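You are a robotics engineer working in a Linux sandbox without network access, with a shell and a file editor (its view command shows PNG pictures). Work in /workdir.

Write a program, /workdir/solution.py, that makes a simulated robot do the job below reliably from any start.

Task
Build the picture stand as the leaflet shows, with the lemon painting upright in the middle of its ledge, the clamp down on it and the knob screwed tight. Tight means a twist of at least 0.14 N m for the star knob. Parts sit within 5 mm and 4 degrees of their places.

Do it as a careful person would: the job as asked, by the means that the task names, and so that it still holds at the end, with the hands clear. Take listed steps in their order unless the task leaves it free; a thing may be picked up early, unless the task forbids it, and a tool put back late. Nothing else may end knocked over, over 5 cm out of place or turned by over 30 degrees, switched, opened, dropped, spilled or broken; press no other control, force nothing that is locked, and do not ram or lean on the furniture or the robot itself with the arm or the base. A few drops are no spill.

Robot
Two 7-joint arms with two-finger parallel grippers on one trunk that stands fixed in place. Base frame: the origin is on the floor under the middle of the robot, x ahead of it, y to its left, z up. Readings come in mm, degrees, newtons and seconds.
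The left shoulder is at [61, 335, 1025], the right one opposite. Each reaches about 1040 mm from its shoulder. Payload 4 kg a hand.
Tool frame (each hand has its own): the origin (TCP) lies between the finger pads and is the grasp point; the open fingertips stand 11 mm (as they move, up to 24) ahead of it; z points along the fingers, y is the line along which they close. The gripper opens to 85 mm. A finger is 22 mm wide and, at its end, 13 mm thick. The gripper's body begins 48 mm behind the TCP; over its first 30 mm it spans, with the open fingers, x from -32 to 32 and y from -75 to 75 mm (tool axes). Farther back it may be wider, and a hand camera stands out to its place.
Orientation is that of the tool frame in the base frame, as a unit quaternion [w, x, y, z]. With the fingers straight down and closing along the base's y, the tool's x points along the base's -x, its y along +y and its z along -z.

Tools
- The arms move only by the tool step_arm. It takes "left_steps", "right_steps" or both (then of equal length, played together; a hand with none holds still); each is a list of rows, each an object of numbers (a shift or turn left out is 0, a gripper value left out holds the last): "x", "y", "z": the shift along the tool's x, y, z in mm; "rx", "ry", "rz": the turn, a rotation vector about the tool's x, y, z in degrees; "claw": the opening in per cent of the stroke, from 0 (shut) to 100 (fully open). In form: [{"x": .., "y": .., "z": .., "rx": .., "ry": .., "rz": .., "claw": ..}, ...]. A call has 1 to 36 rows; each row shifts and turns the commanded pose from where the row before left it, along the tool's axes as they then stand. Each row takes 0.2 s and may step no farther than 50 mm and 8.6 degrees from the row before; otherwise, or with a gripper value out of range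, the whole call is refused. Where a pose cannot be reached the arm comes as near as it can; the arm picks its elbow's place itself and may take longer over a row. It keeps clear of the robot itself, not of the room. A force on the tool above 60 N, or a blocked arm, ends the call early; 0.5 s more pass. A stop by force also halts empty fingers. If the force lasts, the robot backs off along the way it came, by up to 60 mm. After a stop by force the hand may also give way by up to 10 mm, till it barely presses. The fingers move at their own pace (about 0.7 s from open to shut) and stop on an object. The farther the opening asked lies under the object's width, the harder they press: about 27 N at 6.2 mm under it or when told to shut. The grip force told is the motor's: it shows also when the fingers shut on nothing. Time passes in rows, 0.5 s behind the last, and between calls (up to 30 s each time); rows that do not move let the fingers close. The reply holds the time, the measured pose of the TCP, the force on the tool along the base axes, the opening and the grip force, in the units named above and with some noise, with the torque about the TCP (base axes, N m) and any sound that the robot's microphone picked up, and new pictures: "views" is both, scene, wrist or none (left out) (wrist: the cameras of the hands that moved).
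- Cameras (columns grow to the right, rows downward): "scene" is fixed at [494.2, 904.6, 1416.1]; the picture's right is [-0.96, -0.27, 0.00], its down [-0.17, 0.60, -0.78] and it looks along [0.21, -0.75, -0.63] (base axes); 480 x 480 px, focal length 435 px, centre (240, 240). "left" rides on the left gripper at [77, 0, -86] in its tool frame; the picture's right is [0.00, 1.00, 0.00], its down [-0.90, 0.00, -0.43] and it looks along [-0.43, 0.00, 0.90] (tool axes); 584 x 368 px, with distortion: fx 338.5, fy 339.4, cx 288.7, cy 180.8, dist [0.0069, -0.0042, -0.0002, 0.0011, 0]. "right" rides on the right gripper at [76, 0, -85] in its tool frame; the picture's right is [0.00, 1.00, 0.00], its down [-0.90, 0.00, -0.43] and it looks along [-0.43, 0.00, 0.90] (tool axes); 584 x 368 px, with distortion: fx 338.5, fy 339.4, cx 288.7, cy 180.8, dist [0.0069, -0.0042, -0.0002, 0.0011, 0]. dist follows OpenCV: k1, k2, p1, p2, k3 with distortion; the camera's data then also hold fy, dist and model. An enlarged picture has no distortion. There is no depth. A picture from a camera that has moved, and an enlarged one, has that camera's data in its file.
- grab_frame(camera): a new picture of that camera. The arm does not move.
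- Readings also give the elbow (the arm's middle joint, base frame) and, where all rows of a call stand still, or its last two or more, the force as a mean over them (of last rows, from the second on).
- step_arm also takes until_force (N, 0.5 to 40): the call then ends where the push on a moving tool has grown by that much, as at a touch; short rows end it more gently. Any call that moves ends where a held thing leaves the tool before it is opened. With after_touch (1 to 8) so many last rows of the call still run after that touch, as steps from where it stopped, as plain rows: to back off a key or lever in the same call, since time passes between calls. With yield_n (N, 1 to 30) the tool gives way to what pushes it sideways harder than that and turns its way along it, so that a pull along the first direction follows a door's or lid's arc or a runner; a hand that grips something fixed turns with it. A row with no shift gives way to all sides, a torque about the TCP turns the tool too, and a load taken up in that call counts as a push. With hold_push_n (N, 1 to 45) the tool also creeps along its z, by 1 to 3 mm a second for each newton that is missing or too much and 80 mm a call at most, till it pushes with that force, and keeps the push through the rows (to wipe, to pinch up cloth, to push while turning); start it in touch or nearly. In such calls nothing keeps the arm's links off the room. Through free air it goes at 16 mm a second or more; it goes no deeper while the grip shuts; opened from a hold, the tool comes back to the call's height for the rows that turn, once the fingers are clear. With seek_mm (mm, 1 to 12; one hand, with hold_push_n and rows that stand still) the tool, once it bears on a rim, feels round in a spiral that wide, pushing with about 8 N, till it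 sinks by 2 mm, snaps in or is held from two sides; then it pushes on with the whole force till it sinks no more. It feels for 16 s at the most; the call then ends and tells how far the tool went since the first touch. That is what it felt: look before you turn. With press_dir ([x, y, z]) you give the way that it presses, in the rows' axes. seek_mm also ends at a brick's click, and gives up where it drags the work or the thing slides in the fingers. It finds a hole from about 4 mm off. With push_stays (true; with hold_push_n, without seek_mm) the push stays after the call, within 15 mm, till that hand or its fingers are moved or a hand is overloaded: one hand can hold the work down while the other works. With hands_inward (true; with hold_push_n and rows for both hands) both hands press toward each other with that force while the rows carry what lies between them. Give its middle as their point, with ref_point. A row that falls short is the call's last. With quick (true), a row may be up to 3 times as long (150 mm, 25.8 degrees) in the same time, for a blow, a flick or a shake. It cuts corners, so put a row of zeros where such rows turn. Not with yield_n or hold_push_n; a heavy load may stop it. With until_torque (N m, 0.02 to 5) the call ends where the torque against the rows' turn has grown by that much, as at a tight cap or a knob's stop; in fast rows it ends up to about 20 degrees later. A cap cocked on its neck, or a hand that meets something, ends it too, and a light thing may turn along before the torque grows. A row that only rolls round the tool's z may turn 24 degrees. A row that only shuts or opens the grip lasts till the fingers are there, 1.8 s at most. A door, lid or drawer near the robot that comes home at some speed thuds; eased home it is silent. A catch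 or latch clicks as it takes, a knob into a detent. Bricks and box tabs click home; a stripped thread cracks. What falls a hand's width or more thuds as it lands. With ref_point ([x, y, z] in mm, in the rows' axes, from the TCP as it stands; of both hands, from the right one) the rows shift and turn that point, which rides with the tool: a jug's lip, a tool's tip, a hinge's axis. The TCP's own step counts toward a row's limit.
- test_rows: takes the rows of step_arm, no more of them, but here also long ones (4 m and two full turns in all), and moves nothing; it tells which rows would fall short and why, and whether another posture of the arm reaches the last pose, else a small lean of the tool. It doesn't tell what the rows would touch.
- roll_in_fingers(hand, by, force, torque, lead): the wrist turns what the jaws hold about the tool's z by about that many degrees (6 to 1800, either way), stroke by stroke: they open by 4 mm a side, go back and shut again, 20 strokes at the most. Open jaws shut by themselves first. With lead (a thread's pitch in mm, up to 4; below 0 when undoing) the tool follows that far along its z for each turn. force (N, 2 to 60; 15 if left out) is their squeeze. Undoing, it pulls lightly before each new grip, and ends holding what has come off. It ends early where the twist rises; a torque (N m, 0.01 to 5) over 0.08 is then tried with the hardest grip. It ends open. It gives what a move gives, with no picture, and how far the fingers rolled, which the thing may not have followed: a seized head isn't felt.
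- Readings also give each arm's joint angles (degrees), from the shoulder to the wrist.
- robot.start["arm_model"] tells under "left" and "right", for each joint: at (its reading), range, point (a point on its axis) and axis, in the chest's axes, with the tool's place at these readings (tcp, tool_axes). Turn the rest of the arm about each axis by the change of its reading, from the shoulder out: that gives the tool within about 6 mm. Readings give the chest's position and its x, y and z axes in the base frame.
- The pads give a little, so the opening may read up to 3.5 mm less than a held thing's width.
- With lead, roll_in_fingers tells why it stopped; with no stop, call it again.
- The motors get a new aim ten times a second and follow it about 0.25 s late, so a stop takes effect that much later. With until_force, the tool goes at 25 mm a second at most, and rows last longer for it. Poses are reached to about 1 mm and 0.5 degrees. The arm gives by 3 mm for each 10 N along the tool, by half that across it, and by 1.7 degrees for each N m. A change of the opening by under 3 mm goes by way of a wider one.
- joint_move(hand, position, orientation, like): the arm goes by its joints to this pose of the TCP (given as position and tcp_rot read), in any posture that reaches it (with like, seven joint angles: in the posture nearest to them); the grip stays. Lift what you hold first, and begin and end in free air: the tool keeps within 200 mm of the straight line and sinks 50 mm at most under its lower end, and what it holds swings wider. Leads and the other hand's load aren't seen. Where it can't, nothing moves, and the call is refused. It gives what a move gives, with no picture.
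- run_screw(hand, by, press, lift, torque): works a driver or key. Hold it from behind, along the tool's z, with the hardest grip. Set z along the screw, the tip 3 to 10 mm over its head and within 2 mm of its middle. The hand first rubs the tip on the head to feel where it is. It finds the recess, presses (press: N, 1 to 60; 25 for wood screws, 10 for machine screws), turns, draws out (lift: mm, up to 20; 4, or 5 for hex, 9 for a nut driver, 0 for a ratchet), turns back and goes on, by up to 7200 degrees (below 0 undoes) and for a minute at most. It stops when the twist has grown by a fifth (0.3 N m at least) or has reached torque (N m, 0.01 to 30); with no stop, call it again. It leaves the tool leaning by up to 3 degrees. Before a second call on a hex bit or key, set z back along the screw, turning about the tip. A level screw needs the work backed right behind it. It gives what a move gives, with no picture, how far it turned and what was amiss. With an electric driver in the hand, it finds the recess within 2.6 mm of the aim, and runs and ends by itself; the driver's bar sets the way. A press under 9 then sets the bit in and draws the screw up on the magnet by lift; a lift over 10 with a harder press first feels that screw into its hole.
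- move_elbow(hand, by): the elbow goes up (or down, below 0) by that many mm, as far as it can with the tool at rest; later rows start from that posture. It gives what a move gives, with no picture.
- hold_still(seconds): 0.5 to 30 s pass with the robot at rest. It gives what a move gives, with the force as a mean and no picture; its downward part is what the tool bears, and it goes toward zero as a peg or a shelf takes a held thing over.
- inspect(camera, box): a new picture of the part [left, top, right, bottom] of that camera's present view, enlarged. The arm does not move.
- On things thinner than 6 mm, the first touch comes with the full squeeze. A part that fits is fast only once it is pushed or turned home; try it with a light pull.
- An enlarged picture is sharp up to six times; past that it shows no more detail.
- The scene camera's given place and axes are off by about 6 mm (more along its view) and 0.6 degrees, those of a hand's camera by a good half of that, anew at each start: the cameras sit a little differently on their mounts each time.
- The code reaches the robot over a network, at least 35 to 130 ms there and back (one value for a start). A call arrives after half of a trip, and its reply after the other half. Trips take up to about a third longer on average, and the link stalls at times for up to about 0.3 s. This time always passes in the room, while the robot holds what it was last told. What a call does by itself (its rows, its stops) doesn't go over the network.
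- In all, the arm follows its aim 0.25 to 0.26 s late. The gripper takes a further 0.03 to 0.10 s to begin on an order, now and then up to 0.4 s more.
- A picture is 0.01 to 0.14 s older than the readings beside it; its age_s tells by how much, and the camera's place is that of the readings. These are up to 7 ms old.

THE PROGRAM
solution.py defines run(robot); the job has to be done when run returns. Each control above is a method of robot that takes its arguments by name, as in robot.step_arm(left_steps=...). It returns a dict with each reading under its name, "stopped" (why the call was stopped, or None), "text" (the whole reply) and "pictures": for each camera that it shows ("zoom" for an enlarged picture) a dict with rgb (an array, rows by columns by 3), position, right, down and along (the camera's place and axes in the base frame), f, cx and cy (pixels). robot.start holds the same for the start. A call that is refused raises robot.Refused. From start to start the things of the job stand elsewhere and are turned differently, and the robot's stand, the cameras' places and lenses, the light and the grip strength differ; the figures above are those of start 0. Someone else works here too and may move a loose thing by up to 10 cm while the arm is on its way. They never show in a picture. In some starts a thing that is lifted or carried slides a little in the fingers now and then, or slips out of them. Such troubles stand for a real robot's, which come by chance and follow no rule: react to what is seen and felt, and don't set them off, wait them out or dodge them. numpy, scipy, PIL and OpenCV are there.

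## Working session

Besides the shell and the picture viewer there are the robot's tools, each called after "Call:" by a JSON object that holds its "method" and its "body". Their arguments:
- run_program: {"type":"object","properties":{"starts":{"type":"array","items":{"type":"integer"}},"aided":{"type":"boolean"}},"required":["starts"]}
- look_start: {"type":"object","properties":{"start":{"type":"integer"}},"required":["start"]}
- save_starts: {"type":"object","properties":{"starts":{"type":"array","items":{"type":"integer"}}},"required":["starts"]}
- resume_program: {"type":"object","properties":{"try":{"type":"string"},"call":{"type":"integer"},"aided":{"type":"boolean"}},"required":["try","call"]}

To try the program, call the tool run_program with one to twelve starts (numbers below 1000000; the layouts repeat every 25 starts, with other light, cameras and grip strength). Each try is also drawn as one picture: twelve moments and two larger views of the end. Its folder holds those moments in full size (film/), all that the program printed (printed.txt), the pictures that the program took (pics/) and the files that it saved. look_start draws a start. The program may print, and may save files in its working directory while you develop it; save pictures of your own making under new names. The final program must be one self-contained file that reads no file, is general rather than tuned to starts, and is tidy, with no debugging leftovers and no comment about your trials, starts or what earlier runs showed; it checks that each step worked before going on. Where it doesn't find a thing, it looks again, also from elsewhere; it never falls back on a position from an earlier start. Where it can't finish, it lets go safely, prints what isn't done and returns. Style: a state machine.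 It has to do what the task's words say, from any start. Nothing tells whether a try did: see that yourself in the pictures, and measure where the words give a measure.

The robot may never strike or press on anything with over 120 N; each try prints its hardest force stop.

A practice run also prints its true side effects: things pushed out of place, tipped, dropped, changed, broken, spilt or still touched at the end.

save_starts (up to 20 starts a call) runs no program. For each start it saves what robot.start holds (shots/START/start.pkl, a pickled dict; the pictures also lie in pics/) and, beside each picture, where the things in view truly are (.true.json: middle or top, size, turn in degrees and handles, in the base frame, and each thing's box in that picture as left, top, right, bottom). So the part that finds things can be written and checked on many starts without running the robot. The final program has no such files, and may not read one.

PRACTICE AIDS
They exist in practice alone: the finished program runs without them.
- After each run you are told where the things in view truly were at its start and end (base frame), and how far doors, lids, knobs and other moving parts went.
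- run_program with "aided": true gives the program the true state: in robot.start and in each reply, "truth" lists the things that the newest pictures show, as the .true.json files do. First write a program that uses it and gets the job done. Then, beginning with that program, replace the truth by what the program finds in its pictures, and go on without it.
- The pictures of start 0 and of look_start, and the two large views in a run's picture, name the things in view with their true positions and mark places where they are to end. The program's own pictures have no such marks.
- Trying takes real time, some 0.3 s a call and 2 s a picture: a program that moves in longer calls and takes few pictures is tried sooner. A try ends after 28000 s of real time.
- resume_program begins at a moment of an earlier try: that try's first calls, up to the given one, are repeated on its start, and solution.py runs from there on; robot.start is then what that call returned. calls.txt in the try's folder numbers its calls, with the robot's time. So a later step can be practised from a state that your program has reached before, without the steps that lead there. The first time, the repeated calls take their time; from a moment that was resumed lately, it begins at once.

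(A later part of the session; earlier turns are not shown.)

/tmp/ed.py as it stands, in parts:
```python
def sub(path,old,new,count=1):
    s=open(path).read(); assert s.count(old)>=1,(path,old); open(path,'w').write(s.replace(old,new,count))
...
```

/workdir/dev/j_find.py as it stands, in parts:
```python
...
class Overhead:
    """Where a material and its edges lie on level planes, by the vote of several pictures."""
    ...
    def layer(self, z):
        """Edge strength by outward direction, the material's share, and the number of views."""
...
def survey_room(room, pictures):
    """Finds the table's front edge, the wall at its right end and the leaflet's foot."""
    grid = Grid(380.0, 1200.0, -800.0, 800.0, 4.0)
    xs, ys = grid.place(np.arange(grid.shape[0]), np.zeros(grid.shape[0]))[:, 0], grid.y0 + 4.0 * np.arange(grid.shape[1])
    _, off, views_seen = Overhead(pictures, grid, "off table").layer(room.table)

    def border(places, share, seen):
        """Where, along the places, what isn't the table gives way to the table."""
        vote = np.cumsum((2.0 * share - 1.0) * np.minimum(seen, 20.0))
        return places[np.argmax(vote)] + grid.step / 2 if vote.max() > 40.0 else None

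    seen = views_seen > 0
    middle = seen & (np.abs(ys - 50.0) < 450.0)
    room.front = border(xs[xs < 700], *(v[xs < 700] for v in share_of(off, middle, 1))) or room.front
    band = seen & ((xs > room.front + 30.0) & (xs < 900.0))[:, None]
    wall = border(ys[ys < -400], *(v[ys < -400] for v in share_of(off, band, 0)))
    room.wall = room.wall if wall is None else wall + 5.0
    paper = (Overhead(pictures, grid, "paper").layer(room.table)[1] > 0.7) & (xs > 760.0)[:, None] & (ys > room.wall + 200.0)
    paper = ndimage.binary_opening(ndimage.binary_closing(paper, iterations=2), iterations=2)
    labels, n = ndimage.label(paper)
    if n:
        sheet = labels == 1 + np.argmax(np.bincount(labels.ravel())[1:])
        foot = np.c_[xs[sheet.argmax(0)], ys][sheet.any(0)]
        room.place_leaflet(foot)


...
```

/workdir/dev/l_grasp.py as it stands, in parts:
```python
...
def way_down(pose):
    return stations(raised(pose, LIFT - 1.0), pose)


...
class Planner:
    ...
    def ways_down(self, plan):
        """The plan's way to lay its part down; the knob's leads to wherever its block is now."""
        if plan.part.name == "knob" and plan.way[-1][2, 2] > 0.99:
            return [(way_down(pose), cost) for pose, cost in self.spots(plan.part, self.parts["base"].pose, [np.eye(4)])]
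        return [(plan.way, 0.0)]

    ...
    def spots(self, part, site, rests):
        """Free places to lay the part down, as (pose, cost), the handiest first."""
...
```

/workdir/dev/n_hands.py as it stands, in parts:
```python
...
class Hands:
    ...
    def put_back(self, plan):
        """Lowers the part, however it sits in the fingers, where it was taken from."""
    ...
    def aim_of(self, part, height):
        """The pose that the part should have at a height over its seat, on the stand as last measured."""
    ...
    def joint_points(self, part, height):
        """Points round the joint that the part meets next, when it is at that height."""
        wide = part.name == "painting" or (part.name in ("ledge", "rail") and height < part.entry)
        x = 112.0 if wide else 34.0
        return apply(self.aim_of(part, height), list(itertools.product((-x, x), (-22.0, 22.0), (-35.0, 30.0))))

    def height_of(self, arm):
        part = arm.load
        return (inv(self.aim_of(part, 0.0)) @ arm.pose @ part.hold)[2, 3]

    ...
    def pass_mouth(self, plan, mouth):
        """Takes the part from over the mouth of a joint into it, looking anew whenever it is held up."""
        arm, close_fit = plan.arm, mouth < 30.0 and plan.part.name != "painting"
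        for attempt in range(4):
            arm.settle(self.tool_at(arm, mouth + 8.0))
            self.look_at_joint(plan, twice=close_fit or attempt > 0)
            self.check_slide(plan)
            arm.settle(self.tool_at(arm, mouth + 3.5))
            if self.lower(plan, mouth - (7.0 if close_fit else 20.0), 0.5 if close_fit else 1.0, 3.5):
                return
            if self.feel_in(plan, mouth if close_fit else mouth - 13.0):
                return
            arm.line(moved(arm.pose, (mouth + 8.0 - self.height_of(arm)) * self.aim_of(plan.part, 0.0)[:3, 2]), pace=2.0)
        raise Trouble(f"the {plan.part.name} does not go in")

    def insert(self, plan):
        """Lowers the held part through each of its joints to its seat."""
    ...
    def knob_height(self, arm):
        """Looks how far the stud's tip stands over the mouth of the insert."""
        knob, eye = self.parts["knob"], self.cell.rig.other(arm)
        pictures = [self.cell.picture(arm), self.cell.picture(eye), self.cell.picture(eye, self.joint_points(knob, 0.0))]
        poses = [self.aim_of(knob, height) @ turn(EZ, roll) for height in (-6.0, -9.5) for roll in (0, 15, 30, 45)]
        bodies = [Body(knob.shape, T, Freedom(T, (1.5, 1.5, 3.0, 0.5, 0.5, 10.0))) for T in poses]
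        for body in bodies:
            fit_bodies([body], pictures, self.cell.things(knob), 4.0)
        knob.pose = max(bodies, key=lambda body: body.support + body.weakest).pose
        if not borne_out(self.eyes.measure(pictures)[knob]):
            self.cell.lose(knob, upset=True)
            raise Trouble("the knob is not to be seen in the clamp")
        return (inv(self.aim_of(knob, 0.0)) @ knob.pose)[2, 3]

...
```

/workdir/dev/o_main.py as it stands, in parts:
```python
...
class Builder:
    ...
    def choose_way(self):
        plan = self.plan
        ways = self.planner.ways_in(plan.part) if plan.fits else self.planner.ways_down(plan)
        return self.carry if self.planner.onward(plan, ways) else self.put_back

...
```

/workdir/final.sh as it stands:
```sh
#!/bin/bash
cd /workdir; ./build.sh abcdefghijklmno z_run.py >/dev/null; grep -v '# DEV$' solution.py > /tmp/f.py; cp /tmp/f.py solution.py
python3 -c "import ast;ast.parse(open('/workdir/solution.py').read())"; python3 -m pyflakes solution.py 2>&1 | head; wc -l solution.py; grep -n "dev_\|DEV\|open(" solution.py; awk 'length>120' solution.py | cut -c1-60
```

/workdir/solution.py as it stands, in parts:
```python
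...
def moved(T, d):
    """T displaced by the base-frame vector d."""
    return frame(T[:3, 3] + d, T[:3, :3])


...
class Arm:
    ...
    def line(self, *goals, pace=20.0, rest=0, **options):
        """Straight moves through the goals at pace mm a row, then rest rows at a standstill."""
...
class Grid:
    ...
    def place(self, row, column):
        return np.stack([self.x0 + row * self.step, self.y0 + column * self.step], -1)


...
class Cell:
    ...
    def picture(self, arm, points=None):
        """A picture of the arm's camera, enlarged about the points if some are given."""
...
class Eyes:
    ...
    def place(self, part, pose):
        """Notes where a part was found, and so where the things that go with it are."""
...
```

```bash
cd /workdir; mv dev/SCENE.py dev/SCENE_knob.txt; cat > /tmp/e1.py <<'E'
import sys; sys.path.insert(0,'/tmp')
from ed import sub
sub('/workdir/dev/j_find.py','''    xs, ys = grid.place(np.arange(grid.shape[0]), np.zeros(grid.shape[0]))[:, 0], grid.y0 + 4.0 * np.arange(grid.shape[1])
''','''    xs = grid.place(np.arange(grid.shape[0]), np.zeros(grid.shape[0]))[:, 0]
    ys = grid.y0 + 4.0 * np.arange(grid.shape[1])
''')
sub('/workdir/dev/j_find.py','''    paper = (Overhead(pictures, grid, "paper").layer(room.table)[1] > 0.7) & (xs > 760.0)[:, None] & (ys > room.wall + 200.0)
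''','''    paper = Overhead(pictures, grid, "paper").layer(room.table)[1] > 0.7
    paper &= (xs > 760.0)[:, None] & (ys > room.wall + 200.0)
''')
sub('/workdir/dev/l_grasp.py','''            return [(way_down(pose), cost) for pose, cost in self.spots(plan.part, self.parts["base"].pose, [np.eye(4)])]
''','''            spots = self.spots(plan.part, self.parts["base"].pose, [np.eye(4)])
            return [(way_down(pose), cost) for pose, cost in spots]
''')
sub('/workdir/dev/n_hands.py','''            arm.line(moved(arm.pose, (mouth + 8.0 - self.height_of(arm)) * self.aim_of(plan.part, 0.0)[:3, 2]), pace=2.0)
''','''            up = self.aim_of(plan.part, 0.0)[:3, 2]
            arm.line(moved(arm.pose, (mouth + 8.0 - self.height_of(arm)) * up), pace=2.0)
''')
sub('/workdir/dev/n_hands.py','''        pictures = [self.cell.picture(arm), self.cell.picture(eye), self.cell.picture(eye, self.joint_points(knob, 0.0))]
''','''        points = self.joint_points(knob, 0.0)
        pictures = [self.cell.picture(arm), self.cell.picture(eye), self.cell.picture(eye, points)]
''')
sub('/workdir/dev/o_main.py','''        plan = self.plan
        steps = [partial(self.hands.back_out, plan), lambda: plan.arm.load and self.hands.put_back(plan)] if plan else []
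''','''        plan, steps = self.plan, []
        if plan:
            steps = [partial(self.hands.back_out, plan), lambda: plan.arm.load and self.hands.put_back(plan)]
''')
E
python3 /tmp/e1.py; ./final.sh; cp solution.py /tmp/solution_tidy_025.py; cp -r dev /tmp/dev_025; ./build.sh abcdefghijklmno y_dev.py; python3 tab.py
```

```text
python3.13: No module named pyflakes
3061 solution.py
3160 ../solution.py
--- 0 [0.2, -0.0, 1024.8] [439.5, 135.3, 1105.4] [429.0, -165.3, 1073.9] [ 494.2  904.6 1416.1]
clamp [712, -145, 769] 10; ledge [595, -270, 758] -88; block [695, -295, 749] -90; painting [870, -208, 826] -115; mast [672, 232, 747] -92; post [661, 292, 748] -95; post [606, 347, 748] -92; base [713, 56, 766] -11; knob [601, -101, 761] 94; rail [642, 502, 749] -27
[('stand base', [272.0, 205.0, 52.0]), ('long mast', [28.0, 14.0, 290.0]), ('side post', [20.0, 16.0, 181.0]), ('side post', [20.0, 16.0, 181.0]), ('canvas ledge', [220.0, 61.0, 36.0]), ('top rail', [220.0, 28.0, 18.0]), ('lemon painting', [200.0, 17.0, 160.0]), ('canvas clamp', [50.0, 62.0, 59.0]), ('star knob', [27.0, 30.0, 43.0]), ('knob block', [60.0, 60.0, 19.0])]
--- 1 [-0.1, 0.1, 1024.8] [444.1, 118.7, 1037.8] [477.7, -259.3, 1007.9] [ 348.2  820.2 1471. ]
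clamp [695, -134, 769] -34; ledge [596, -228, 758] -84; block [695, -245, 749] -90; painting [828, -186, 826] -87; mast [695, 286, 747] -85; rest [828, -186, 751] -87; post [640, 341, 748] -88; post [637, 435, 748] -101; base [690, 91, 766] -26; knob [713, -346, 761] 102; rail [638, 534, 749] -4
[('stand base', [272.0, 205.0, 52.0]), ('long mast', [28.0, 14.0, 290.0]), ('side post', [20.0, 16.0, 181.0]), ('side post', [20.0, 16.0, 181.0]), ('canvas ledge', [220.0, 61.0, 36.0]), ('top rail', [220.0, 28.0, 18.0]), ('lemon painting', [200.0, 17.0, 160.0]), ('canvas clamp', [50.0, 62.0, 59.0]), ('star knob', [27.0, 30.0, 43.0]), ('knob block', [60.0, 60.0, 19.0]), ('painting rest', [120.0, 70.0, 22.0])]
--- 2 [-0.0, -0.2, 1024.8] [522.4, 149.5, 1035.5] [433.3, -153.0, 1071.7] [  76.8  955.4 1671.8]
clamp [903, -125, 769] -107; ledge [545, -230, 758] 91; block [695, -245, 749] -90; painting [795, -235, 826] -88; mast [671, 261, 747] -92; post [708, 357, 748] -88; post [629, 416, 748] -86; base [672, 65, 766] 166; knob [685, -161, 761] -3; rail [653, 488, 749] -3
[('stand base', [272.0, 205.0, 52.0]), ('long mast', [28.0, 14.0, 290.0]), ('side post', [20.0, 16.0, 181.0]), ('side post', [20.0, 16.0, 181.0]), ('canvas ledge', [220.0, 61.0, 36.0]), ('top rail', [220.0, 28.0, 18.0]), ('lemon painting', [200.0, 17.0, 160.0]), ('canvas clamp', [50.0, 62.0, 59.0]), ('star knob', [27.0, 30.0, 43.0]), ('knob block', [60.0, 60.0, 19.0])]
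--- 3 [0.0, 0.2, 1024.8] [373.4, 47.0, 1032.7] [427.0, -336.5, 1073.3] [ 334.2  399.6 1708.3]
clamp [724, -273, 769] -95; ledge [607, -433, 758] 99; painting [952, -272, 826] -85; mast [702, 117, 747] -82; post [660, 188, 748] -96; post [662, 245, 748] -97; base [693, -74, 766] -167; knob [575, -243, 761] -48; rail [808, 357, 749] 154
--- 4 [0.1, 0.1, 1024.9] [514.0, 176.1, 1040.4] [502.9, -205.1, 1022.2] [ 379.6  849.8 1562.7]
clamp [708, -125, 769] -50; ledge [581, -263, 758] -94; block [695, -245, 749] -90; painting [880, -168, 826] -92; mast [649, 295, 747] -93; post [592, 350, 748] -94; post [638, 396, 748] -91; base [636, 96, 766] -99; knob [621, -104, 761] 137; rail [680, 544, 749] -71
--- 5 [0.0, 0.1, 1024.6] [517.3, 167.1, 1040.6] [417.4, -193.5, 1089.4] [ 134.4  927.7 1655.8]
clamp [822, -14, 769] -82; ledge [575, -283, 758] 91; painting [907, -229, 826] -57; mast [676, 203, 747] -90; post [670, 248, 748] -89; post [663, 293, 748] -90; base [657, 0, 766] -90; knob [523, -64, 761] 6; rail [712, 391, 749] -154
--- 6 [-0.0, 0.1, 1024.6] [438.0, 140.3, 1089.7] [488.6, -237.9, 1002.7] [-175.  1129.6 1967.7]
clamp [743, -130, 769] -154; ledge [627, -272, 758] -97; block [745, -245, 749] -90; painting [897, -216, 826] -78; mast [711, 275, 747] -97; post [670, 354, 748] -87; post [703, 394, 748] -90; base [738, 118, 766] 0; knob [723, -349, 761] 115; rail [708, 488, 749] -24
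--- 7 [-0.1, -0.1, 1024.6] [431.4, 159.2, 1082.4] [438.7, -137.4, 1045.6] [ 396.2  934.6 1472.3]
clamp [675, -68, 769] 164; ledge [572, -116, 758] -90; block [695, -195, 749] -90; painting [840, -158, 826] -123; mast [719, 322, 747] -95; post [662, 382, 748] -92; post [736, 471, 748] -122; base [727, 139, 766] -175; knob [727, -292, 761] 158; rail [808, 595, 749] 6
--- 8 [0.0, 0.0, 1024.8] [419.4, 188.2, 1092.9] [422.5, -181.6, 1083.3] [ 450.5  593.  1688.4]
clamp [635, -382, 769] -116; ledge [533, -236, 758] 94; block [695, -295, 749] -90; painting [894, -154, 826] -103; mast [672, 244, 747] -91; post [615, 306, 748] -92; post [620, 380, 748] -89; base [661, 98, 766] -178; knob [619, -176, 761] 124; rail [698, 492, 749] 179
--- 9 [0.1, -0.1, 1024.8] [489.9, 235.3, 1029.4] [494.6, -225.6, 1018.4] [ 568.7  946.9 1464.9]
clamp [779, -335, 769] 171; ledge [598, -170, 758] 93; block [745, -245, 749] -90; painting [883, -190, 826] -59; mast [731, 273, 747] -89; post [674, 339, 748] -104; post [662, 412, 748] -92; base [732, 110, 766] 9; knob [722, -127, 761] -115; rail [720, 538, 749] -48
--- 10 [-0.2, 0.0, 1024.9] [498.9, 215.4, 1023.4] [429.8, -163.6, 1083.1] [ 258.6  774.5 1501.5]
clamp [806, 63, 769] 39; ledge [573, -278, 758] -79; block [695, -295, 749] -90; painting [811, -231, 826] -85; mast [690, 250, 747] -90; post [646, 303, 748] -96; post [640, 353, 748] -88; base [628, 52, 766] -92; knob [588, -129, 761] 154; rail [641, 487, 749] -136
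--- 11 [-0.2, -0.1, 1024.8] [531.6, 112.2, 1025.0] [505.7, -370.9, 1012.1] [ 109.8 1287.7 1955.9]
clamp [813, -440, 769] -46; ledge [573, -370, 758] 111; block [695, -395, 749] -90; painting [841, -236, 826] -82; mast [664, 112, 747] -99; rest [841, -236, 751] -82; post [729, 207, 748] -87; post [672, 287, 748] -65; base [649, -91, 766] -92; knob [688, -313, 761] 151; rail [700, 379, 749] -2
```

Call:
{"method": "run_program", "body": {"starts": [25,31,32,34,36,26]}}

```text
start 25: the program ran to its end; ended at 1246 s after 541 calls; force stops 0; side effects: none; picture: runs/025_start25/film.png
truly, at the start (base frame, mm): stand base middle [713.0, 56.0, 766.0], turned -11.0 degrees; long mast middle [672.0, 231.0, 747.0], turned -92.0 degrees; side post middle [661.0, 292.0, 748.0], turned -95.0 degrees; side post middle [606.0, 347.0, 748.0], turned -92.0 degrees; canvas ledge middle [595.0, -270.0, 758.0], turned -88.0 degrees; top rail middle [642.0, 502.0, 749.0], turned -27.0 degrees; lemon painting middle [870.0, -208.0, 826.0], turned -115.0 degrees; canvas clamp middle [712.0, -145.0, 769.0], turned 10.0 degrees; star knob middle [601.0, -101.0, 761.0], turned 94.0 degrees; knob block middle [695.0, -295.0, 749.0], turned -90.0 degrees
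truly, at the end (base frame, mm): stand base middle [641.0, 94.0, 766.0], turned -87.0 degrees; long mast middle [645.0, 94.0, 900.0], turned -87.0 degrees; side post middle [638.0, 3.0, 847.0], turned -87.0 degrees; side post middle [628.0, 183.0, 847.0], turned -87.0 degrees; canvas ledge middle [610.0, 92.0, 806.0], turned -87.0 degrees; top rail middle [652.0, 95.0, 926.0], turned -87.0 degrees; lemon painting middle [618.0, 91.0, 881.0], turned -87.0 degrees; canvas clamp middle [650.0, 94.0, 980.0], turned -88.0 degrees; star knob middle [638.0, 94.0, 996.0], turned -86.0 degrees
0.  0.4 -0. ] at[ 1.2 2.8 -0.5 -1.1 0.1 -0.2]
    [463] base 0.76 [ 0.7 -0.4 0.1]; ledge 32 0.39 0.22 [-0.  0.3 -0. -0. -0. -0.2]; clamp 820 0.67 0.61 [ 0.7 3.5 -0.2 -1.1 -0.1 -0.6]
    seated clamp [3.6 1.2]
[463] t=929 cpu=179 choose_move
[463] t=929 cpu=180 take knob right cost 24 w 27 grasp [ 0. -0. 54.] [-0.  0. -1.] fits
    [469] confirm knob 206 0.63 0.61 [-0.1 -0.1 -0.  -0.   0.  -0.1]
    [471] confirm knob 226 0.52 0.51 [-0.3 -0.1 -0.  -0.  -0.  -0.6]
    [473] confirm knob 233 0.48 0.46 [-0.3  0.4 -0.  -0.  -0.   0.1]
[477] t=962 cpu=180 carry
    [480] base 0.64 [ 0.4 -0.1 -0.2]; clamp 515 0.57 0.53 [ 0.5 2.6 -0.1 -1.1 -0.1 -0.5]
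[485] t=976 cpu=181 start_thread
    [489] base 0.66 [ 0.1 0.5 -0. ]; clamp 1375 0.62 0.55 [ 0.6 3.1 -0.1 -1.  0. -0.3]; HELD knob 426 0.51 0.44 d[-1.5 -0. -0.3 0. -0.7 0. ] at[ 0.6  1.8 33.3  0.3 -0.9 120. ]
    [495] base 0.66 [-0.5 0.1 0.1]; clamp 1441 0.59 0.49 [ 0.6 3.2 -0.2 -0.8 0. -0.1]; HELD knob 487 0.46 0.39 d[0.3 0. 0.2 0.1 1.2 0.1] at[ 1.6  0.8  4.  0.9 -1.2 -83.2]
    [499] base 0.66 [ 0.2 -0.2 0. ]; clamp 1447 0.59 0.50 [ 0.6 3.3 -0.2 -0.8 0. -0. ]; HELD knob 493 0.45 0.37 d[ 0.  0.  0.1 0. -0.  0. ] at[ 0.6 -0.8 -1.1 -0.3 -0.7 -82.9]
    touch True -4.8 [0.  0.1 0.6]
    turned -7.3 [-2.   0.3  2.8]
    [508] base 0.66 [-0.3 -0.7 0.1]; painting 598 0.37 0.32 [ 1.8 -0.1 -0.2 -1.4 0.1 -0.6]; clamp 1312 0.57 0.53 [ 0.9 1.1 -0.2 -1.  0.  0.2]; HELD knob 450 0.50 0.36 d[ 0.4 0. -0.3 -0. -0.2 0. ] at[ 0.7  0.4 -6.9 -1.  -0.2 -43.6]
    pull False -5.2 [0.7 0.  0.3]
[509] t=1038 cpu=204 tighten
    [512] base 0.65 [ 0.3 0.7 -0.1]; knob 609 0.60 0.57 [ 0.8 0. -8.9 -1.3 0.1 16. ]
    [518] base 0.66 [-0.2 0.  0. ]; ledge 229 0.40 0.40 [-0.  0.1 -0.  0.  0.  0.2]; knob 590 0.57 0.55 [ 0.5  0.1 -10.6 -1.6 -0.2 31.7]
    height -7.35 None
    [524] base 0.66 [-0.2 -0.  0. ]; ledge 229 0.40 0.38 [-0.  0.1 -0.  0.  0.  0.2]; knob 586 0.59 0.57 [ -0.8  0. -12.7 -1.7  0.  30.4]
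    height -9.48 None
   [526 roll_in_fingers] STOP the twist at the wrist rose to the torque asked for
    [530] base 0.66 [ 0.4 -0.2 -0. ]; ledge 229 0.36 0.25 [-0.  0.1 -0.  0.  0.  0.3]; knob 568 0.60 0.57 [ -0.5  0.2 -13.6 -1.4  0.3 37.5]
    height -10.19 the twist at the wrist rose to the torque asked for
[531] t=1223 cpu=210 choose_move
[531] t=1223 cpu=210 finish
    [537] base 0.73 [0. 0.6 0.1]; rail 306 0.30 0.27 [-0.3 2.5 0. -0.4 0.1 -0.2]; knob 364 0.55 0.49 [ -0.8 -0.1 -13.8 -1.4  0.4 37.5]
The stand is built and the knob is tight

start 31: the program ran to its end; ended at 1106 s after 511 calls; force stops 0; side effects: none; picture: runs/025_start31/film.png
truly, at the start (base frame, mm): stand base middle [738.0, 118.0, 766.0], turned 0.0 degrees; long mast middle [711.0, 275.0, 747.0], turned -97.0 degrees; side post middle [670.0, 354.0, 748.0], turned -87.0 degrees; side post middle [703.0, 394.0, 748.0], turned -90.0 degrees; canvas ledge middle [627.0, -272.0, 758.0], turned -97.0 degrees; top rail middle [708.0, 488.0, 749.0], turned -24.0 degrees; lemon painting middle [897.0, -216.0, 826.0], turned -78.0 degrees; canvas clamp middle [743.0, -130.0, 769.0], turned -154.0 degrees; star knob middle [723.0, -349.0, 761.0], turned 115.0 degrees
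truly, at the end (base frame, mm): stand base middle [622.0, 64.0, 766.0], turned -82.0 degrees; long mast middle [627.0, 62.0, 900.0], turned -83.0 degrees; side post middle [626.0, -28.0, 847.0], turned -83.0 degrees; side post middle [602.0, 151.0, 847.0], turned -83.0 degrees; canvas ledge middle [591.0, 59.0, 806.0], turned -82.0 degrees; top rail middle [633.0, 63.0, 926.0], turned -82.0 degrees; lemon painting middle [599.0, 60.0, 881.0], turned -82.0 degrees; canvas clamp middle [631.0, 61.0, 980.0], turned -82.0 degrees; star knob middle [620.0, 60.0, 996.0], turned 142.0 degrees
 at clamp -0.6 False [0.8 1.2 2.5]
    [427] base 0.70 [ 0.6 -0.3 0.1]; right post 179 0.23 0.17 [-0. -0.2 0.1 -0.8 0.  0. ]; painting 241 0.75 0.66 [-1.9 -0.9 -0.1 -0.9 -0.1 0.4]; HELD clamp 827 0.67 0.59 d[-0.1 -0. -0.2 -0.1 0.3 -0. ] at[-1.1 0.3 -0.7 -0.3 -0.5 0.1]
    [433] base 0.76 [ 0.1 0.8 -0. ]; right post 64 0.24 0.24 [-0. -0.2 0. -0.9 -0. -0. ]; clamp 801 0.70 0.64 [ 0.6 2.5 -0.6 -1.8 -0.4 -0.6]
    seated clamp [2.6 2. ]
[433] t=802 cpu=143 choose_move
[433] t=802 cpu=143 take knob right cost 28 w 27 grasp [-0. -0. 54.] [ 0.  0. -1.] fits
    [439] confirm knob 205 0.68 0.67 [ 0.2 -0.8 -0.  -0.   0.  -0.9]
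    [441] confirm knob 217 0.7 0.68 [ 0.1  0.2 -0.  -0.   0.   0.1]
    [443] confirm knob 236 0.57 0.56 [ 0.1  0.  -0.   0.   0.  -0.2]
[446] t=826 cpu=144 carry
    [449] base 0.77 [ 0.5 0. -0.1]; clamp 459 0.69 0.67 [ 0.5 2.3 -0.4 -1.6 -0.1 0. ]
[454] t=842 cpu=145 start_thread
    [458] base 0.80 [-0.4 0.4 0.2]; clamp 1069 0.67 0.53 [ 0.  2. -0.6 -1.8 -0.1 -0.2]; HELD knob 547 0.54 0.44 d[ 0.3 0. -0.2 -0. -1.4 -0. ] at[  0.4  -0.9  32.9  0.2  -1.6 -120. ]
    [465] base 0.78 [-0.1 0.1 -0.1]; clamp 1225 0.72 0.70 [ 0.5 2.1 -0.6 -1.8 -0.1 0.1]; HELD knob 466 0.50 0.33 d[ 0.8 0.  3. -0.  3.3 0.1] at[ 3.6  2.3  2.1 -3.6 -1.2 166.4]
    [469] base 0.79 [0.3 0. 0.1]; clamp 1265 0.72 0.72 [ 0.4 2.1 -0.5 -1.7 -0.1 0. ]; HELD knob 469 0.51 0.34 d[-0.2 -0. -0.1 -0.  0.2 0. ] at[ 1.3 -0.5 -0.3 -0.3  2.5 166.4]
    touch False -3.9 [-0.1  1.   0.8]
    turned -8.4 [-1.9  0.7  2.8]
    [478] base 0.66 [-0.1 -0.5 0. ]; clamp 1161 0.73 0.62 [ 0.7 2.4 -0.5 -1.5 -0.  0.4]; HELD knob 469 0.60 0.52 d[ 0.4 -0.  0.1 -0.1 -0.4 0. ] at[  0.4  -0.1  -8.3  -0.6  -2.8 -152.9]
    pull False -5.0 [-0.1  0.2 -0.3]
[479] t=904 cpu=165 tighten
    [482] base 0.75 [ 0.2 0.6 -0. ]; knob 615 0.61 0.57 [ 0.5 -0.1 -8.9 -1.4 0.4 27. ]
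    [488] base 0.42 [ 1.7 0.3 -0.1]; knob 594 0.60 0.59 [ 1.5  0.1 -10.9 -0.9  0.4 38.3]
    height -7.29 None
    [494] base 0.27 [0.6 0.3 0.2]; knob 598 0.60 0.55 [ 1.9  0. -12.3 -1.3  0.2 -20.3]
    height -9.2 None
   [496 roll_in_fingers] STOP the twist at the wrist rose to the torque asked for
    [500] base 0.38 [ 0.4 -0.2 -0.2]; knob 559 0.65 0.58 [ 0.3 -0.1 -13.4 -1.1  1.5 45.7]
    height -10.15 the twist at the wrist rose to the torque asked for
[501] t=1080 cpu=171 choose_move
[501] t=1080 cpu=171 finish
    [507] base 0.88 [-2.6 0.1 0.1]; knob 344 0.59 0.54 [ 2.9  0.1 -13.8 -1.1  1.5 45.7]
The stand is built and the knob is tight

start 32: the program ran to its end; ended at 1129 s after 522 calls; force stops 0; side effects: none; picture: runs/025_start32/film.png
truly, at the start (base frame, mm): stand base middle [727.0, 139.0, 766.0], turned -175.0 degrees; long mast middle [719.0, 322.0, 747.0], turned -95.0 degrees; side post middle [662.0, 383.0, 748.0], turned -92.0 degrees; side post middle [735.0, 471.0, 748.0], turned -122.0 degrees; canvas ledge middle [572.0, -116.0, 758.0], turned -90.0 degrees; top rail middle [808.0, 595.0, 749.0], turned 6.0 degrees; lemon painting middle [840.0, -158.0, 826.0], turned -123.0 degrees; canvas clamp middle [675.0, -67.0, 769.0], turned 164.0 degrees; star knob middle [727.0, -292.0, 761.0], turned 158.0 degrees; knob block middle [695.0, -195.0, 749.0], turned -90.0 degrees
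truly, at the end (base frame, mm): stand base middle [630.0, 151.0, 766.0], turned -90.0 degrees; long mast middle [634.0, 148.0, 900.0], turned -90.0 degrees; side post middle [622.0, 240.0, 847.0], turned -90.0 degrees; side post middle [621.0, 60.0, 847.0], turned -90.0 degrees; canvas ledge middle [598.0, 150.0, 806.0], turned -90.0 degrees; top rail middle [640.0, 148.0, 926.0], turned -90.0 degrees; lemon painting middle [606.0, 151.0, 881.0], turned -90.0 degrees; canvas clamp middle [638.0, 147.0, 980.0], turned -90.0 degrees; star knob middle [627.0, 147.0, 996.0], turned -90.0 degrees
p 69.1 False [-0.1  0.1  0.2]
    at clamp 3.8 False [-0.6 -0.5  0.1]
    at clamp 0.2 False [-0.8 -0.2  4.1]
    [438] base 0.86 [-0.7 -0. -0. ]; painting 333 0.85 0.81 [ 0.7 0.2 -0.1 -1.9 0.  0.2]; HELD clamp 1137 0.60 0.51 d[ 0.4 -0.1 -0.1 -0.  0.1 0. ] at[ 1.3 3.4 -0.4 -1.  0.1 0.2]
    [444] base 0.91 [ 1. -0.1 0. ]; clamp 929 0.67 0.51 [ 0.7 2.9 -0.4 -1.5 -0.1 -0.1]
    seated clamp [3.  1.5]
[444] t=827 cpu=120 choose_move
[444] t=827 cpu=120 take knob right cost 32 w 27 grasp [-0.  0. 54.] [ 0.  0. -1.] fits
    [448] confirm knob 206 0.71 0.7 [ 0.3 -0.3 -0.   0.  -0.   0.7]
    [450] confirm knob 223 0.67 0.66 [-0.1  0.1 -0.   0.   0.   0.2]
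    [452] confirm knob 239 0.53 0.5 [ 0.  -0.1 -0.  -0.   0.  -0.2]
[456] t=849 cpu=120 carry
    [459] base 0.87 [ 0.5 -0.3 -0. ]; clamp 445 0.70 0.67 [ 1.  2.8 -0.6 -1.2 -0.1 -0.1]
[465] t=865 cpu=121 start_thread
    [469] base 0.87 [-0.3 0.5 0. ]; clamp 1199 0.69 0.67 [-0.1 2.9 -0.3 -1.2 -0.1 0.1]; HELD knob 551 0.62 0.32 d[-0.4 -0.  0.2 0. -0.2 0.2] at[-0.4 -0.5 32.1 -0.3 0.2 59.7]
    [475] base 0.87 [-0.1 -0.1 -0. ]; clamp 1264 0.73 0.70 [ 0.6 2.9 -0.5 -1.3 0.1 0.1]; HELD knob 492 0.57 0.51 d[-2.1 -0.1 0.4 -0. -1.6 0.1] at[  3.3  1.1  4.4  1.8  -1. -154.1]
    [479] base 0.87 [0.1 0. 0. ]; clamp 1240 0.73 0.70 [ 0.6 2.9 -0.5 -1.2 0.1 0.1]; HELD knob 492 0.59 0.55 d[ 0.1 -0.  0.1 -0.1 0.1 0.1] at[  0.7  -0.5  -0.5  -0.5  -1.5 -153.9]
    touch False -4.3 [-0.5 -0.1  0.9]
    turned -7.6 [-2.2  0.2  1.9]
    [488] base 0.84 [-0.5 -0.6 0.1]; clamp 1407 0.71 0.68 [ 1.8 1.2 -0.8 -1.4 0.2 0.4]; HELD knob 455 0.57 0.34 d[ 0.1 -0.  0. -0.1 0.9 0.1] at[  1.5  -0.  -7.  -1.2  -1. -113.8]
    pull False -4.9 [1.2 1.4 2.1]
[489] t=922 cpu=143 tighten
    [492] base 0.86 [ 0.6 0.5 -0.1]; knob 582 0.64 0.61 [ 1.9 -0.1 -8.7 -1.2 0.2 6.7]
    [498] base 0.86 [0.7 0.2 0.1]; knob 513 0.68 0.60 [ 3.  -0. -10.9 -1.1  0.8 12.9]
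    height -7.43 None
    [504] base 0.86 [ 0.2 -0.2 -0. ]; knob 485 0.71 0.65 [ 3.  0. -13.2 -0.9  1.2 19.6]
    height -9.98 None
   [506 roll_in_fingers] STOP the twist at the wrist rose to the torque asked for
    [510] base 0.85 [ 0.3 0.2 -0. ]; knob 551 0.65 0.65 [ 2.8  0.4 -13.7 -1.  1.4 27. ]
    height -10.25 the twist at the wrist rose to the torque asked for
[511] t=1105 cpu=149 choose_move
[511] t=1105 cpu=149 finish
    [517] base 0.75 [-0.7 0.2 0.1]; right post 176 0.14 0.14 [ 0.1 -0.2 0. -1.  0. -0. ]; knob 454 0.66 0.59 [ 3.2  0. -14.  -1.  1.4 27.1]
Not seen at its place: right post

start 34: the program ran to its end; ended at 772 s after 520 calls; force stops 0; side effects: none; picture: runs/025_start34/film.png
truly, at the start (base frame, mm): stand base middle [732.0, 109.0, 766.0], turned 9.0 degrees; long mast middle [731.0, 273.0, 747.0], turned -89.0 degrees; side post middle [674.0, 338.0, 748.0], turned -104.0 degrees; side post middle [663.0, 412.0, 748.0], turned -92.0 degrees; canvas ledge middle [598.0, -171.0, 758.0], turned 93.0 degrees; top rail middle [720.0, 538.0, 749.0], turned -48.0 degrees; lemon painting middle [883.0, -190.0, 826.0], turned -59.0 degrees; canvas clamp middle [779.0, -335.0, 769.0], turned 171.0 degrees; star knob middle [722.0, -127.0, 761.0], turned -115.0 degrees; knob block middle [745.0, -245.0, 749.0], turned -90.0 degrees
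truly, at the end (base frame, mm): stand base middle [645.0, 99.0, 766.0], turned -87.0 degrees; long mast middle [726.0, 274.0, 747.0], turned -88.0 degrees; side post middle [674.0, 338.0, 748.0], turned -104.0 degrees; side post middle [663.0, 412.0, 748.0], turned -92.0 degrees; canvas ledge middle [598.0, -171.0, 758.0], turned 93.0 degrees; top rail middle [720.0, 538.0, 749.0], turned -48.0 degrees; lemon painting middle [883.0, -190.0, 826.0], turned -59.0 degrees; canvas clamp middle [779.0, -335.0, 769.0], turned 171.0 degrees; star knob middle [722.0, -127.0, 761.0], turned -115.0 degrees
. -0.1 -0.1 -0.1 0.1] at[ 0.1 1.1 35.7 0.1 -0.1 0.4]
    at mast 21.7 False [-0.5  0.   0.5]
    at mast 5.3 False [-0.6  0.3  0.1]
    at mast 0.6 False [-0.2 -0.4  3.7]
    [427] base 0.80 [-0.1 -0.2 -0.1]; HELD mast 788 0.82 0.80 d[-2.5 0.  1.6 -0.1 0.4 0. ] at[ 0.3 0.1 3.5 -0.4 -0.  0. ]
    at mast 3.2 True [-0.3 -0.1  0.9]
    [433] base 0.80 [-0.1 0.1 -0. ]; HELD mast 790 0.83 0.81 d[-0.1 -0. -0.1 -0.  0.1 0. ] at[ 0.2 0.1 3.4 -0.2 -0.1 0.1]
    at mast 3.5 True [-0.5 -1.6  0.9]
    [439] base 0.80 [0. 0. 0.]; HELD mast 791 0.83 0.81 d[ 0.1 0. -0.1 -0.1 0.  0.1] at[ 0.1 0.1 3.3 -0.2 -0.  0.1]
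    at mast 3.3 True [-0.8 -0.1  0.3]
    [445] base 0.80 [-0. -0.1 0. ]; HELD mast 790 0.82 0.80 d[-0.6 0.  0.4 -0.2 0.1 0. ] at[ 0.3 0.1 4.1 -0.3 -0.1 0.2]
    at mast 3.8 True [-0.6 -1.4  1.1]
    [451] base 0.80 [ 0. -0.1 0. ]; HELD mast 788 0.82 0.81 d[ 0.  0.  0.1 -0.1 0. -0. ] at[ 0.5 0.3 3.8 -0.1 -0.1 0.3]
Trouble: the mast does not go home
[452] t=670 cpu=109 recover
[454] t=676 cpu=109 search
[454] t=676 cpu=109 choose_way
[454] t=676 cpu=109 carry
    [458] base 0.70 [-0.  0.1 0.2]
[459] t=684 cpu=110 insert
    [463] base 0.70 [-0.2 0.2 -0.1]; HELD mast 687 0.84 0.82 d[ 2.6 -0. -1.7 -0.2 -0.  0.1] at[ 0.3 0.2 56.6 0.1 0.  0.3]
    [472] base 0.74 [ 0.2 -0.1 -0.1]; HELD mast 1432 0.83 0.76 d[ 0. -0. -0.3 -0.1 -0.  0.2] at[-2.5 -0.4 36.1 0.1 0.2 0.4]
    at mast 20.8 False [ 0.   0.3 -0.9]
    at mast 3.8 False [ 1.6  0.1 -1.6]
    at mast 0.5 True [0.1 0.6 0.2]
    [480] base 0.79 [-0.2 -0.2 -0.1]; HELD mast 783 0.83 0.81 d[-2.1 -0.  1.4 -0.  0.1 -0.1] at[0.6 0.3 3. 0. 0.1 0.4]
    at mast 3.3 True [ 0.9 -0.4 -0.2]
    [486] base 0.80 [ 0.1 -0.1 -0. ]; HELD mast 783 0.84 0.82 d[ 0.1 -0.  0. -0.1 -0.2 0.1] at[ 0.5 0.1 3.4 0.1 -0.4 -0. ]
    at mast 3.1 True [ 0.5 -1.2  0.7]
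    [492] base 0.79 [-0. -0. -0.]; HELD mast 792 0.83 0.81 d[ 0.1 -0. -0.1 -0.2 -0.  0.1] at[ 0.3 0.2 3.1 0.  0.2 -0.2]
    at mast 3.1 True [ 0.1 -1.   1.2]
    [498] base 0.79 [-0.1 0. -0. ]; HELD mast 786 0.83 0.82 d[-0.3 -0.  0.2 -0.1 -0.1 -0. ] at[ 0.3 0.  3.6 -0. -0.1 0.4]
    at mast 3.6 True [ 0.1 -1.4  1.6]
    [504] base 0.79 [-0.1 -0.1 0. ]; HELD mast 795 0.83 0.82 d[ 0.2 0. -0. -0.1 -0.3 0. ] at[0.5 0.3 3.6 0.2 0.1 0. ]
Trouble: the mast does not go home
[505] t=736 cpu=114 give_up
Not done: fitting the mast, fitting the right post, fitting the left post, fitting the ledge, fitting the rail, fitting the painting, fitting the clamp, fitting the knob, tightening the knob

start 36: the program ran to its end; ended at 979 s after 492 calls; force stops 0; side effects: none; picture: runs/025_start36/film.png
truly, at the start (base frame, mm): stand base middle [649.0, -91.0, 766.0], turned -92.0 degrees; long mast middle [664.0, 112.0, 747.0], turned -99.0 degrees; side post middle [729.0, 207.0, 748.0], turned -87.0 degrees; side post middle [672.0, 287.0, 748.0], turned -65.0 degrees; canvas ledge middle [573.0, -370.0, 758.0], turned 111.0 degrees; top rail middle [700.0, 379.0, 749.0], turned -2.0 degrees; lemon painting middle [841.0, -236.0, 826.0], turned -82.0 degrees; canvas clamp middle [813.0, -440.0, 769.0], turned -46.0 degrees; star knob middle [688.0, -313.0, 761.0], turned 151.0 degrees; knob block middle [695.0, -395.0, 749.0], turned -90.0 degrees
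truly, at the end (base frame, mm): stand base middle [646.0, -91.0, 766.0], turned -92.0 degrees; long mast middle [650.0, -92.0, 900.0], turned -92.0 degrees; side post middle [641.0, -1.0, 847.0], turned -92.0 degrees; canvas ledge middle [615.0, -91.0, 806.0], turned -92.0 degrees; top rail middle [656.0, -92.0, 926.0], turned -92.0 degrees; lemon painting middle [622.0, -90.0, 881.0], turned -92.0 degrees; canvas clamp middle [819.0, -437.0, 769.0], turned -47.0 degrees; star knob middle [688.0, -313.0, 761.0], turned 151.0 degrees
5 -0. ]
    [421] confirm clamp 408 0.58 0.57 [ 0.   0.   0.1 -0.   0.1  0. ]
    [423] confirm clamp 358 0.78 0.74 [-0.1  0.  -0.4 -0.   0.1  0. ]
Trouble: the fingers stand at 57 mm on the clamp
[425] t=826 cpu=183 recover
[428] t=833 cpu=183 search
[428] t=833 cpu=183 choose_move
[428] t=833 cpu=184 take clamp right cost 85 w 50 grasp [  0. -12.  24.] [0.  1.  0.3] fits
    [432] confirm clamp 446 0.56 0.51 [ 0.8  0.   0.3 -0.  -0.7  0. ]
    [434] confirm clamp 405 0.6 0.57 [ 0.2  0.   0.3 -0.   0.1  0. ]
    [436] confirm clamp 358 0.78 0.73 [ 0.1  0.  -0.4 -0.  -0.   0. ]
Trouble: the fingers stand at 56 mm on the clamp
[438] t=845 cpu=184 recover
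[441] t=852 cpu=184 search
[441] t=852 cpu=184 choose_move
[441] t=852 cpu=184 take clamp right cost 88 w 50 grasp [  0. -12.  24.] [0.  1.  0.3] fits
    [444] confirm clamp 447 0.54 0.51 [ 1.4  0.   0.4 -0.  -0.6 -0. ]
    [446] confirm clamp 408 0.59 0.58 [ 0.3  0.  -0.  -0.  -0.   0. ]
    [448] confirm clamp 354 0.79 0.73 [-0.   0.  -0.3 -0.   0.1  0. ]
Trouble: the fingers stand at 56 mm on the clamp
[449] t=861 cpu=184 recover
[452] t=868 cpu=184 search
[452] t=868 cpu=184 choose_move
[452] t=868 cpu=198 take clamp right cost 22 w 50 grasp [  0. -15.  18.] [0.  0.9 0.5] [604. 232.]
    [458] confirm clamp 328 0.79 0.7 [-0.2  0.   0.6 -0.  -0.3  0. ]
    [460] confirm clamp 315 0.81 0.77 [-0.3  0.  -0.3  0.   0.2 -0. ]
    [462] confirm clamp 297 0.72 0.68 [ 0.1  0.  -0.   0.  -0.1 -0. ]
Trouble: the fingers stand at 55 mm on the clamp
[464] t=904 cpu=198 recover
[467] t=911 cpu=198 search
[467] t=911 cpu=198 choose_move
[467] t=911 cpu=212 take clamp right cost 22 w 50 grasp [  0. -15.  18.] [0.  0.9 0.5] [604. 232.]
    [470] confirm clamp 326 0.75 0.68 [-0.2  0.   1.9 -0.   0.1 -0. ]
    [472] confirm clamp 315 0.8 0.74 [ 0.   0.   0.1 -0.  -0.  -0. ]
    [474] confirm clamp 296 0.71 0.66 [ 0.1  0.  -0.1  0.  -0.1  0. ]
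Trouble: the fingers stand at 55 mm on the clamp
[475] t=934 cpu=213 recover
[478] t=940 cpu=213 search
[478] t=940 cpu=213 choose_move
[478] t=940 cpu=228 take clamp right cost 23 w 50 grasp [  0. -15.  18.] [0.  0.9 0.5] [604. 232.]
    [481] confirm clamp 326 0.78 0.71 [-0.4  0.   2.1 -0.   0.6  0. ]
    [483] confirm clamp 316 0.79 0.74 [ 0.3  0.   0.2 -0.  -0.1 -0. ]
    [485] confirm clamp 296 0.71 0.66 [-0.1  0.  -0.1  0.  -0.1  0. ]
Trouble: the fingers stand at 55 mm on the clamp
[487] t=966 cpu=228 give_up
Not done: fitting the clamp, fitting the knob, tightening the knob

start 26: the program ran to its end; ended at 1209 s after 575 calls; force stops 0; side effects: none; picture: runs/025_start26/film.png
truly, at the start (base frame, mm): stand base middle [690.0, 91.0, 766.0], turned -26.0 degrees; long mast middle [695.0, 286.0, 747.0], turned -85.0 degrees; side post middle [640.0, 341.0, 748.0], turned -88.0 degrees; side post middle [637.0, 435.0, 748.0], turned -101.0 degrees; canvas ledge middle [596.0, -228.0, 758.0], turned -84.0 degrees; top rail middle [638.0, 534.0, 749.0], turned -4.0 degrees; lemon painting middle [828.0, -186.0, 826.0], turned -87.0 degrees; canvas clamp middle [695.0, -134.0, 769.0], turned -34.0 degrees; star knob middle [713.0, -346.0, 761.0], turned 102.0 degrees; knob block middle [695.0, -245.0, 749.0], turned -90.0 degrees; painting rest middle [828.0, -186.0, 751.0], turned -87.0 degrees
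truly, at the end (base frame, mm): stand base middle [622.0, 67.0, 766.0], turned -83.0 degrees; long mast middle [626.0, 66.0, 900.0], turned -83.0 degrees; side post middle [625.0, -24.0, 847.0], turned -83.0 degrees; side post middle [602.0, 155.0, 847.0], turned -83.0 degrees; canvas ledge middle [591.0, 63.0, 806.0], turned -83.0 degrees; top rail middle [632.0, 66.0, 926.0], turned -83.0 degrees; lemon painting middle [599.0, 63.0, 881.0], turned -83.0 degrees; canvas clamp middle [630.0, 65.0, 980.0], turned -82.0 degrees; star knob middle [619.0, 64.0, 996.0], turned 85.0 degrees
_move
[498] t=908 cpu=146 take knob right cost 27 w 27 grasp [-0.  0. 54.] [ 0.  0. -1.] fits
    [503] confirm knob 206 0.72 0.67 [ 0.   0.3 -0.   0.  -0.   0.5]
    [505] confirm knob 223 0.67 0.64 [-0.1 -0.3 -0.   0.   0.   0.5]
    [507] confirm knob 239 0.54 0.52 [ 0.   0.1 -0.   0.   0.  -0.4]
[510] t=933 cpu=147 carry
    [513] base 0.62 [0.4 0.3 0. ]; left post 78 0.37 0.31 [-0. -0.2 -0.1 -1. -0.1 -0. ]; clamp 488 0.66 0.64 [ 0.2 2.4 -0.4 -1.2 -0.  0. ]
[518] t=950 cpu=148 start_thread
    [522] base 0.70 [-0.3 0.4 0.1]; left post 75 0.38 0.32 [-0. -0.2 -0. -1. -0.1 -0. ]; clamp 1143 0.70 0.68 [-0.2 2.4 -0.3 -1. -0.1 0.1]; HELD knob 542 0.51 0.45 d[-1.1 -0.  0.3 0.  1.7 -0. ] at[ 0.7 0.1 31.9 -0.1 -2.1 -0.3]
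    [528] base 0.71 [-0.1 0.1 -0. ]; left post 63 0.38 0.31 [-0. -0.2 -0.1 -1.1 -0.1 -0. ]; clamp 1301 0.68 0.64 [ 0.  2.6 -0.4 -0.8 -0.1 0.2]; HELD knob 461 0.52 0.32 d[ 0.3 0.  0.2 0.1 -1.1 -0. ] at[ 0.2 -0.1 4.6 -1.2 1.6 47.9]
    [533] base 0.71 [-0.2 -0.1 0.1]; left post 48 0.31 0.12 [-0. -0.2 -0.1 -1. -0.1 -0. ]; clamp 1305 0.69 0.68 [ 0.1 2.8 -0.4 -0.8 -0.  0.2]; HELD knob 459 0.55 0.39 d[ 0.5 0. -0.3 0. -0.7 0. ] at[ 0. -0.2 -0.2 -1.  0.8 47.9]
    touch True -3.6 [-0.6 -0.1  1.7]
    turned -6.9 [-2.4 -0.6  2.1]
    [542] base 0.56 [ 0.9 -1.4 0.1]; left post 48 0.30 0.22 [-0. -0.2 -0.1 -0.9 -0.  0. ]; clamp 1162 0.66 0.57 [ 1.  1.3 0. -0.6 0.  0.4]; HELD knob 462 0.53 0.39 d[ 0.9 0. -0.1 -0.1 -1.5 0. ] at[ 0.8 -0. -6.6 -1.8 2.2 87.1]
    pull False -4.9 [-0.1  1.3  0.5]
[543] t=1005 cpu=170 tighten
    [546] base 0.73 [ 0.2 1.1 -0. ]; left post 48 0.23 0.17 [-0. -0.2 -0.1 -0.9 -0.  0. ]; knob 627 0.59 0.56 [ 0.9 0.3 -8.5 -0.8 0.4 26.9]
    [552] base 0.62 [0.9 0.3 0.2]; left post 51 0.25 0.19 [-0. -0.2 -0.1 -0.9 -0.  0. ]; knob 598 0.61 0.60 [ 1.9  0.1 -10.2 -1.  0.1 -19.8]
    height -7.24 None
    [558] base 0.54 [ 0.3 -0.3 0. ]; left post 54 0.38 0.23 [-0. -0.2 -0.1 -0.9 -0.1 0. ]; knob 580 0.60 0.55 [ 2.4 -0.1 -12.  -1.2  0.4 -19.6]
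    height -9.22 None
   [560 roll_in_fingers] STOP the twist at the wrist rose to the torque asked for
    [564] base 0.55 [ 0.7 0.4 -0.4]; left post 87 0.29 0.29 [-0. -0.2 -0. -1. -0. -0. ]; knob 569 0.67 0.58 [ 0.5  0.1 -12.9 -1.6  0.5 -13. ]
    height -10.15 the twist at the wrist rose to the torque asked for
[565] t=1182 cpu=177 choose_move
[565] t=1182 cpu=177 finish
    [571] base 0.81 [-2.1 -0.1 0. ]; knob 340 0.59 0.56 [ 2.5  0.1 -13.6 -1.7  0.6 -13. ]
The stand is built and the knob is tight
```

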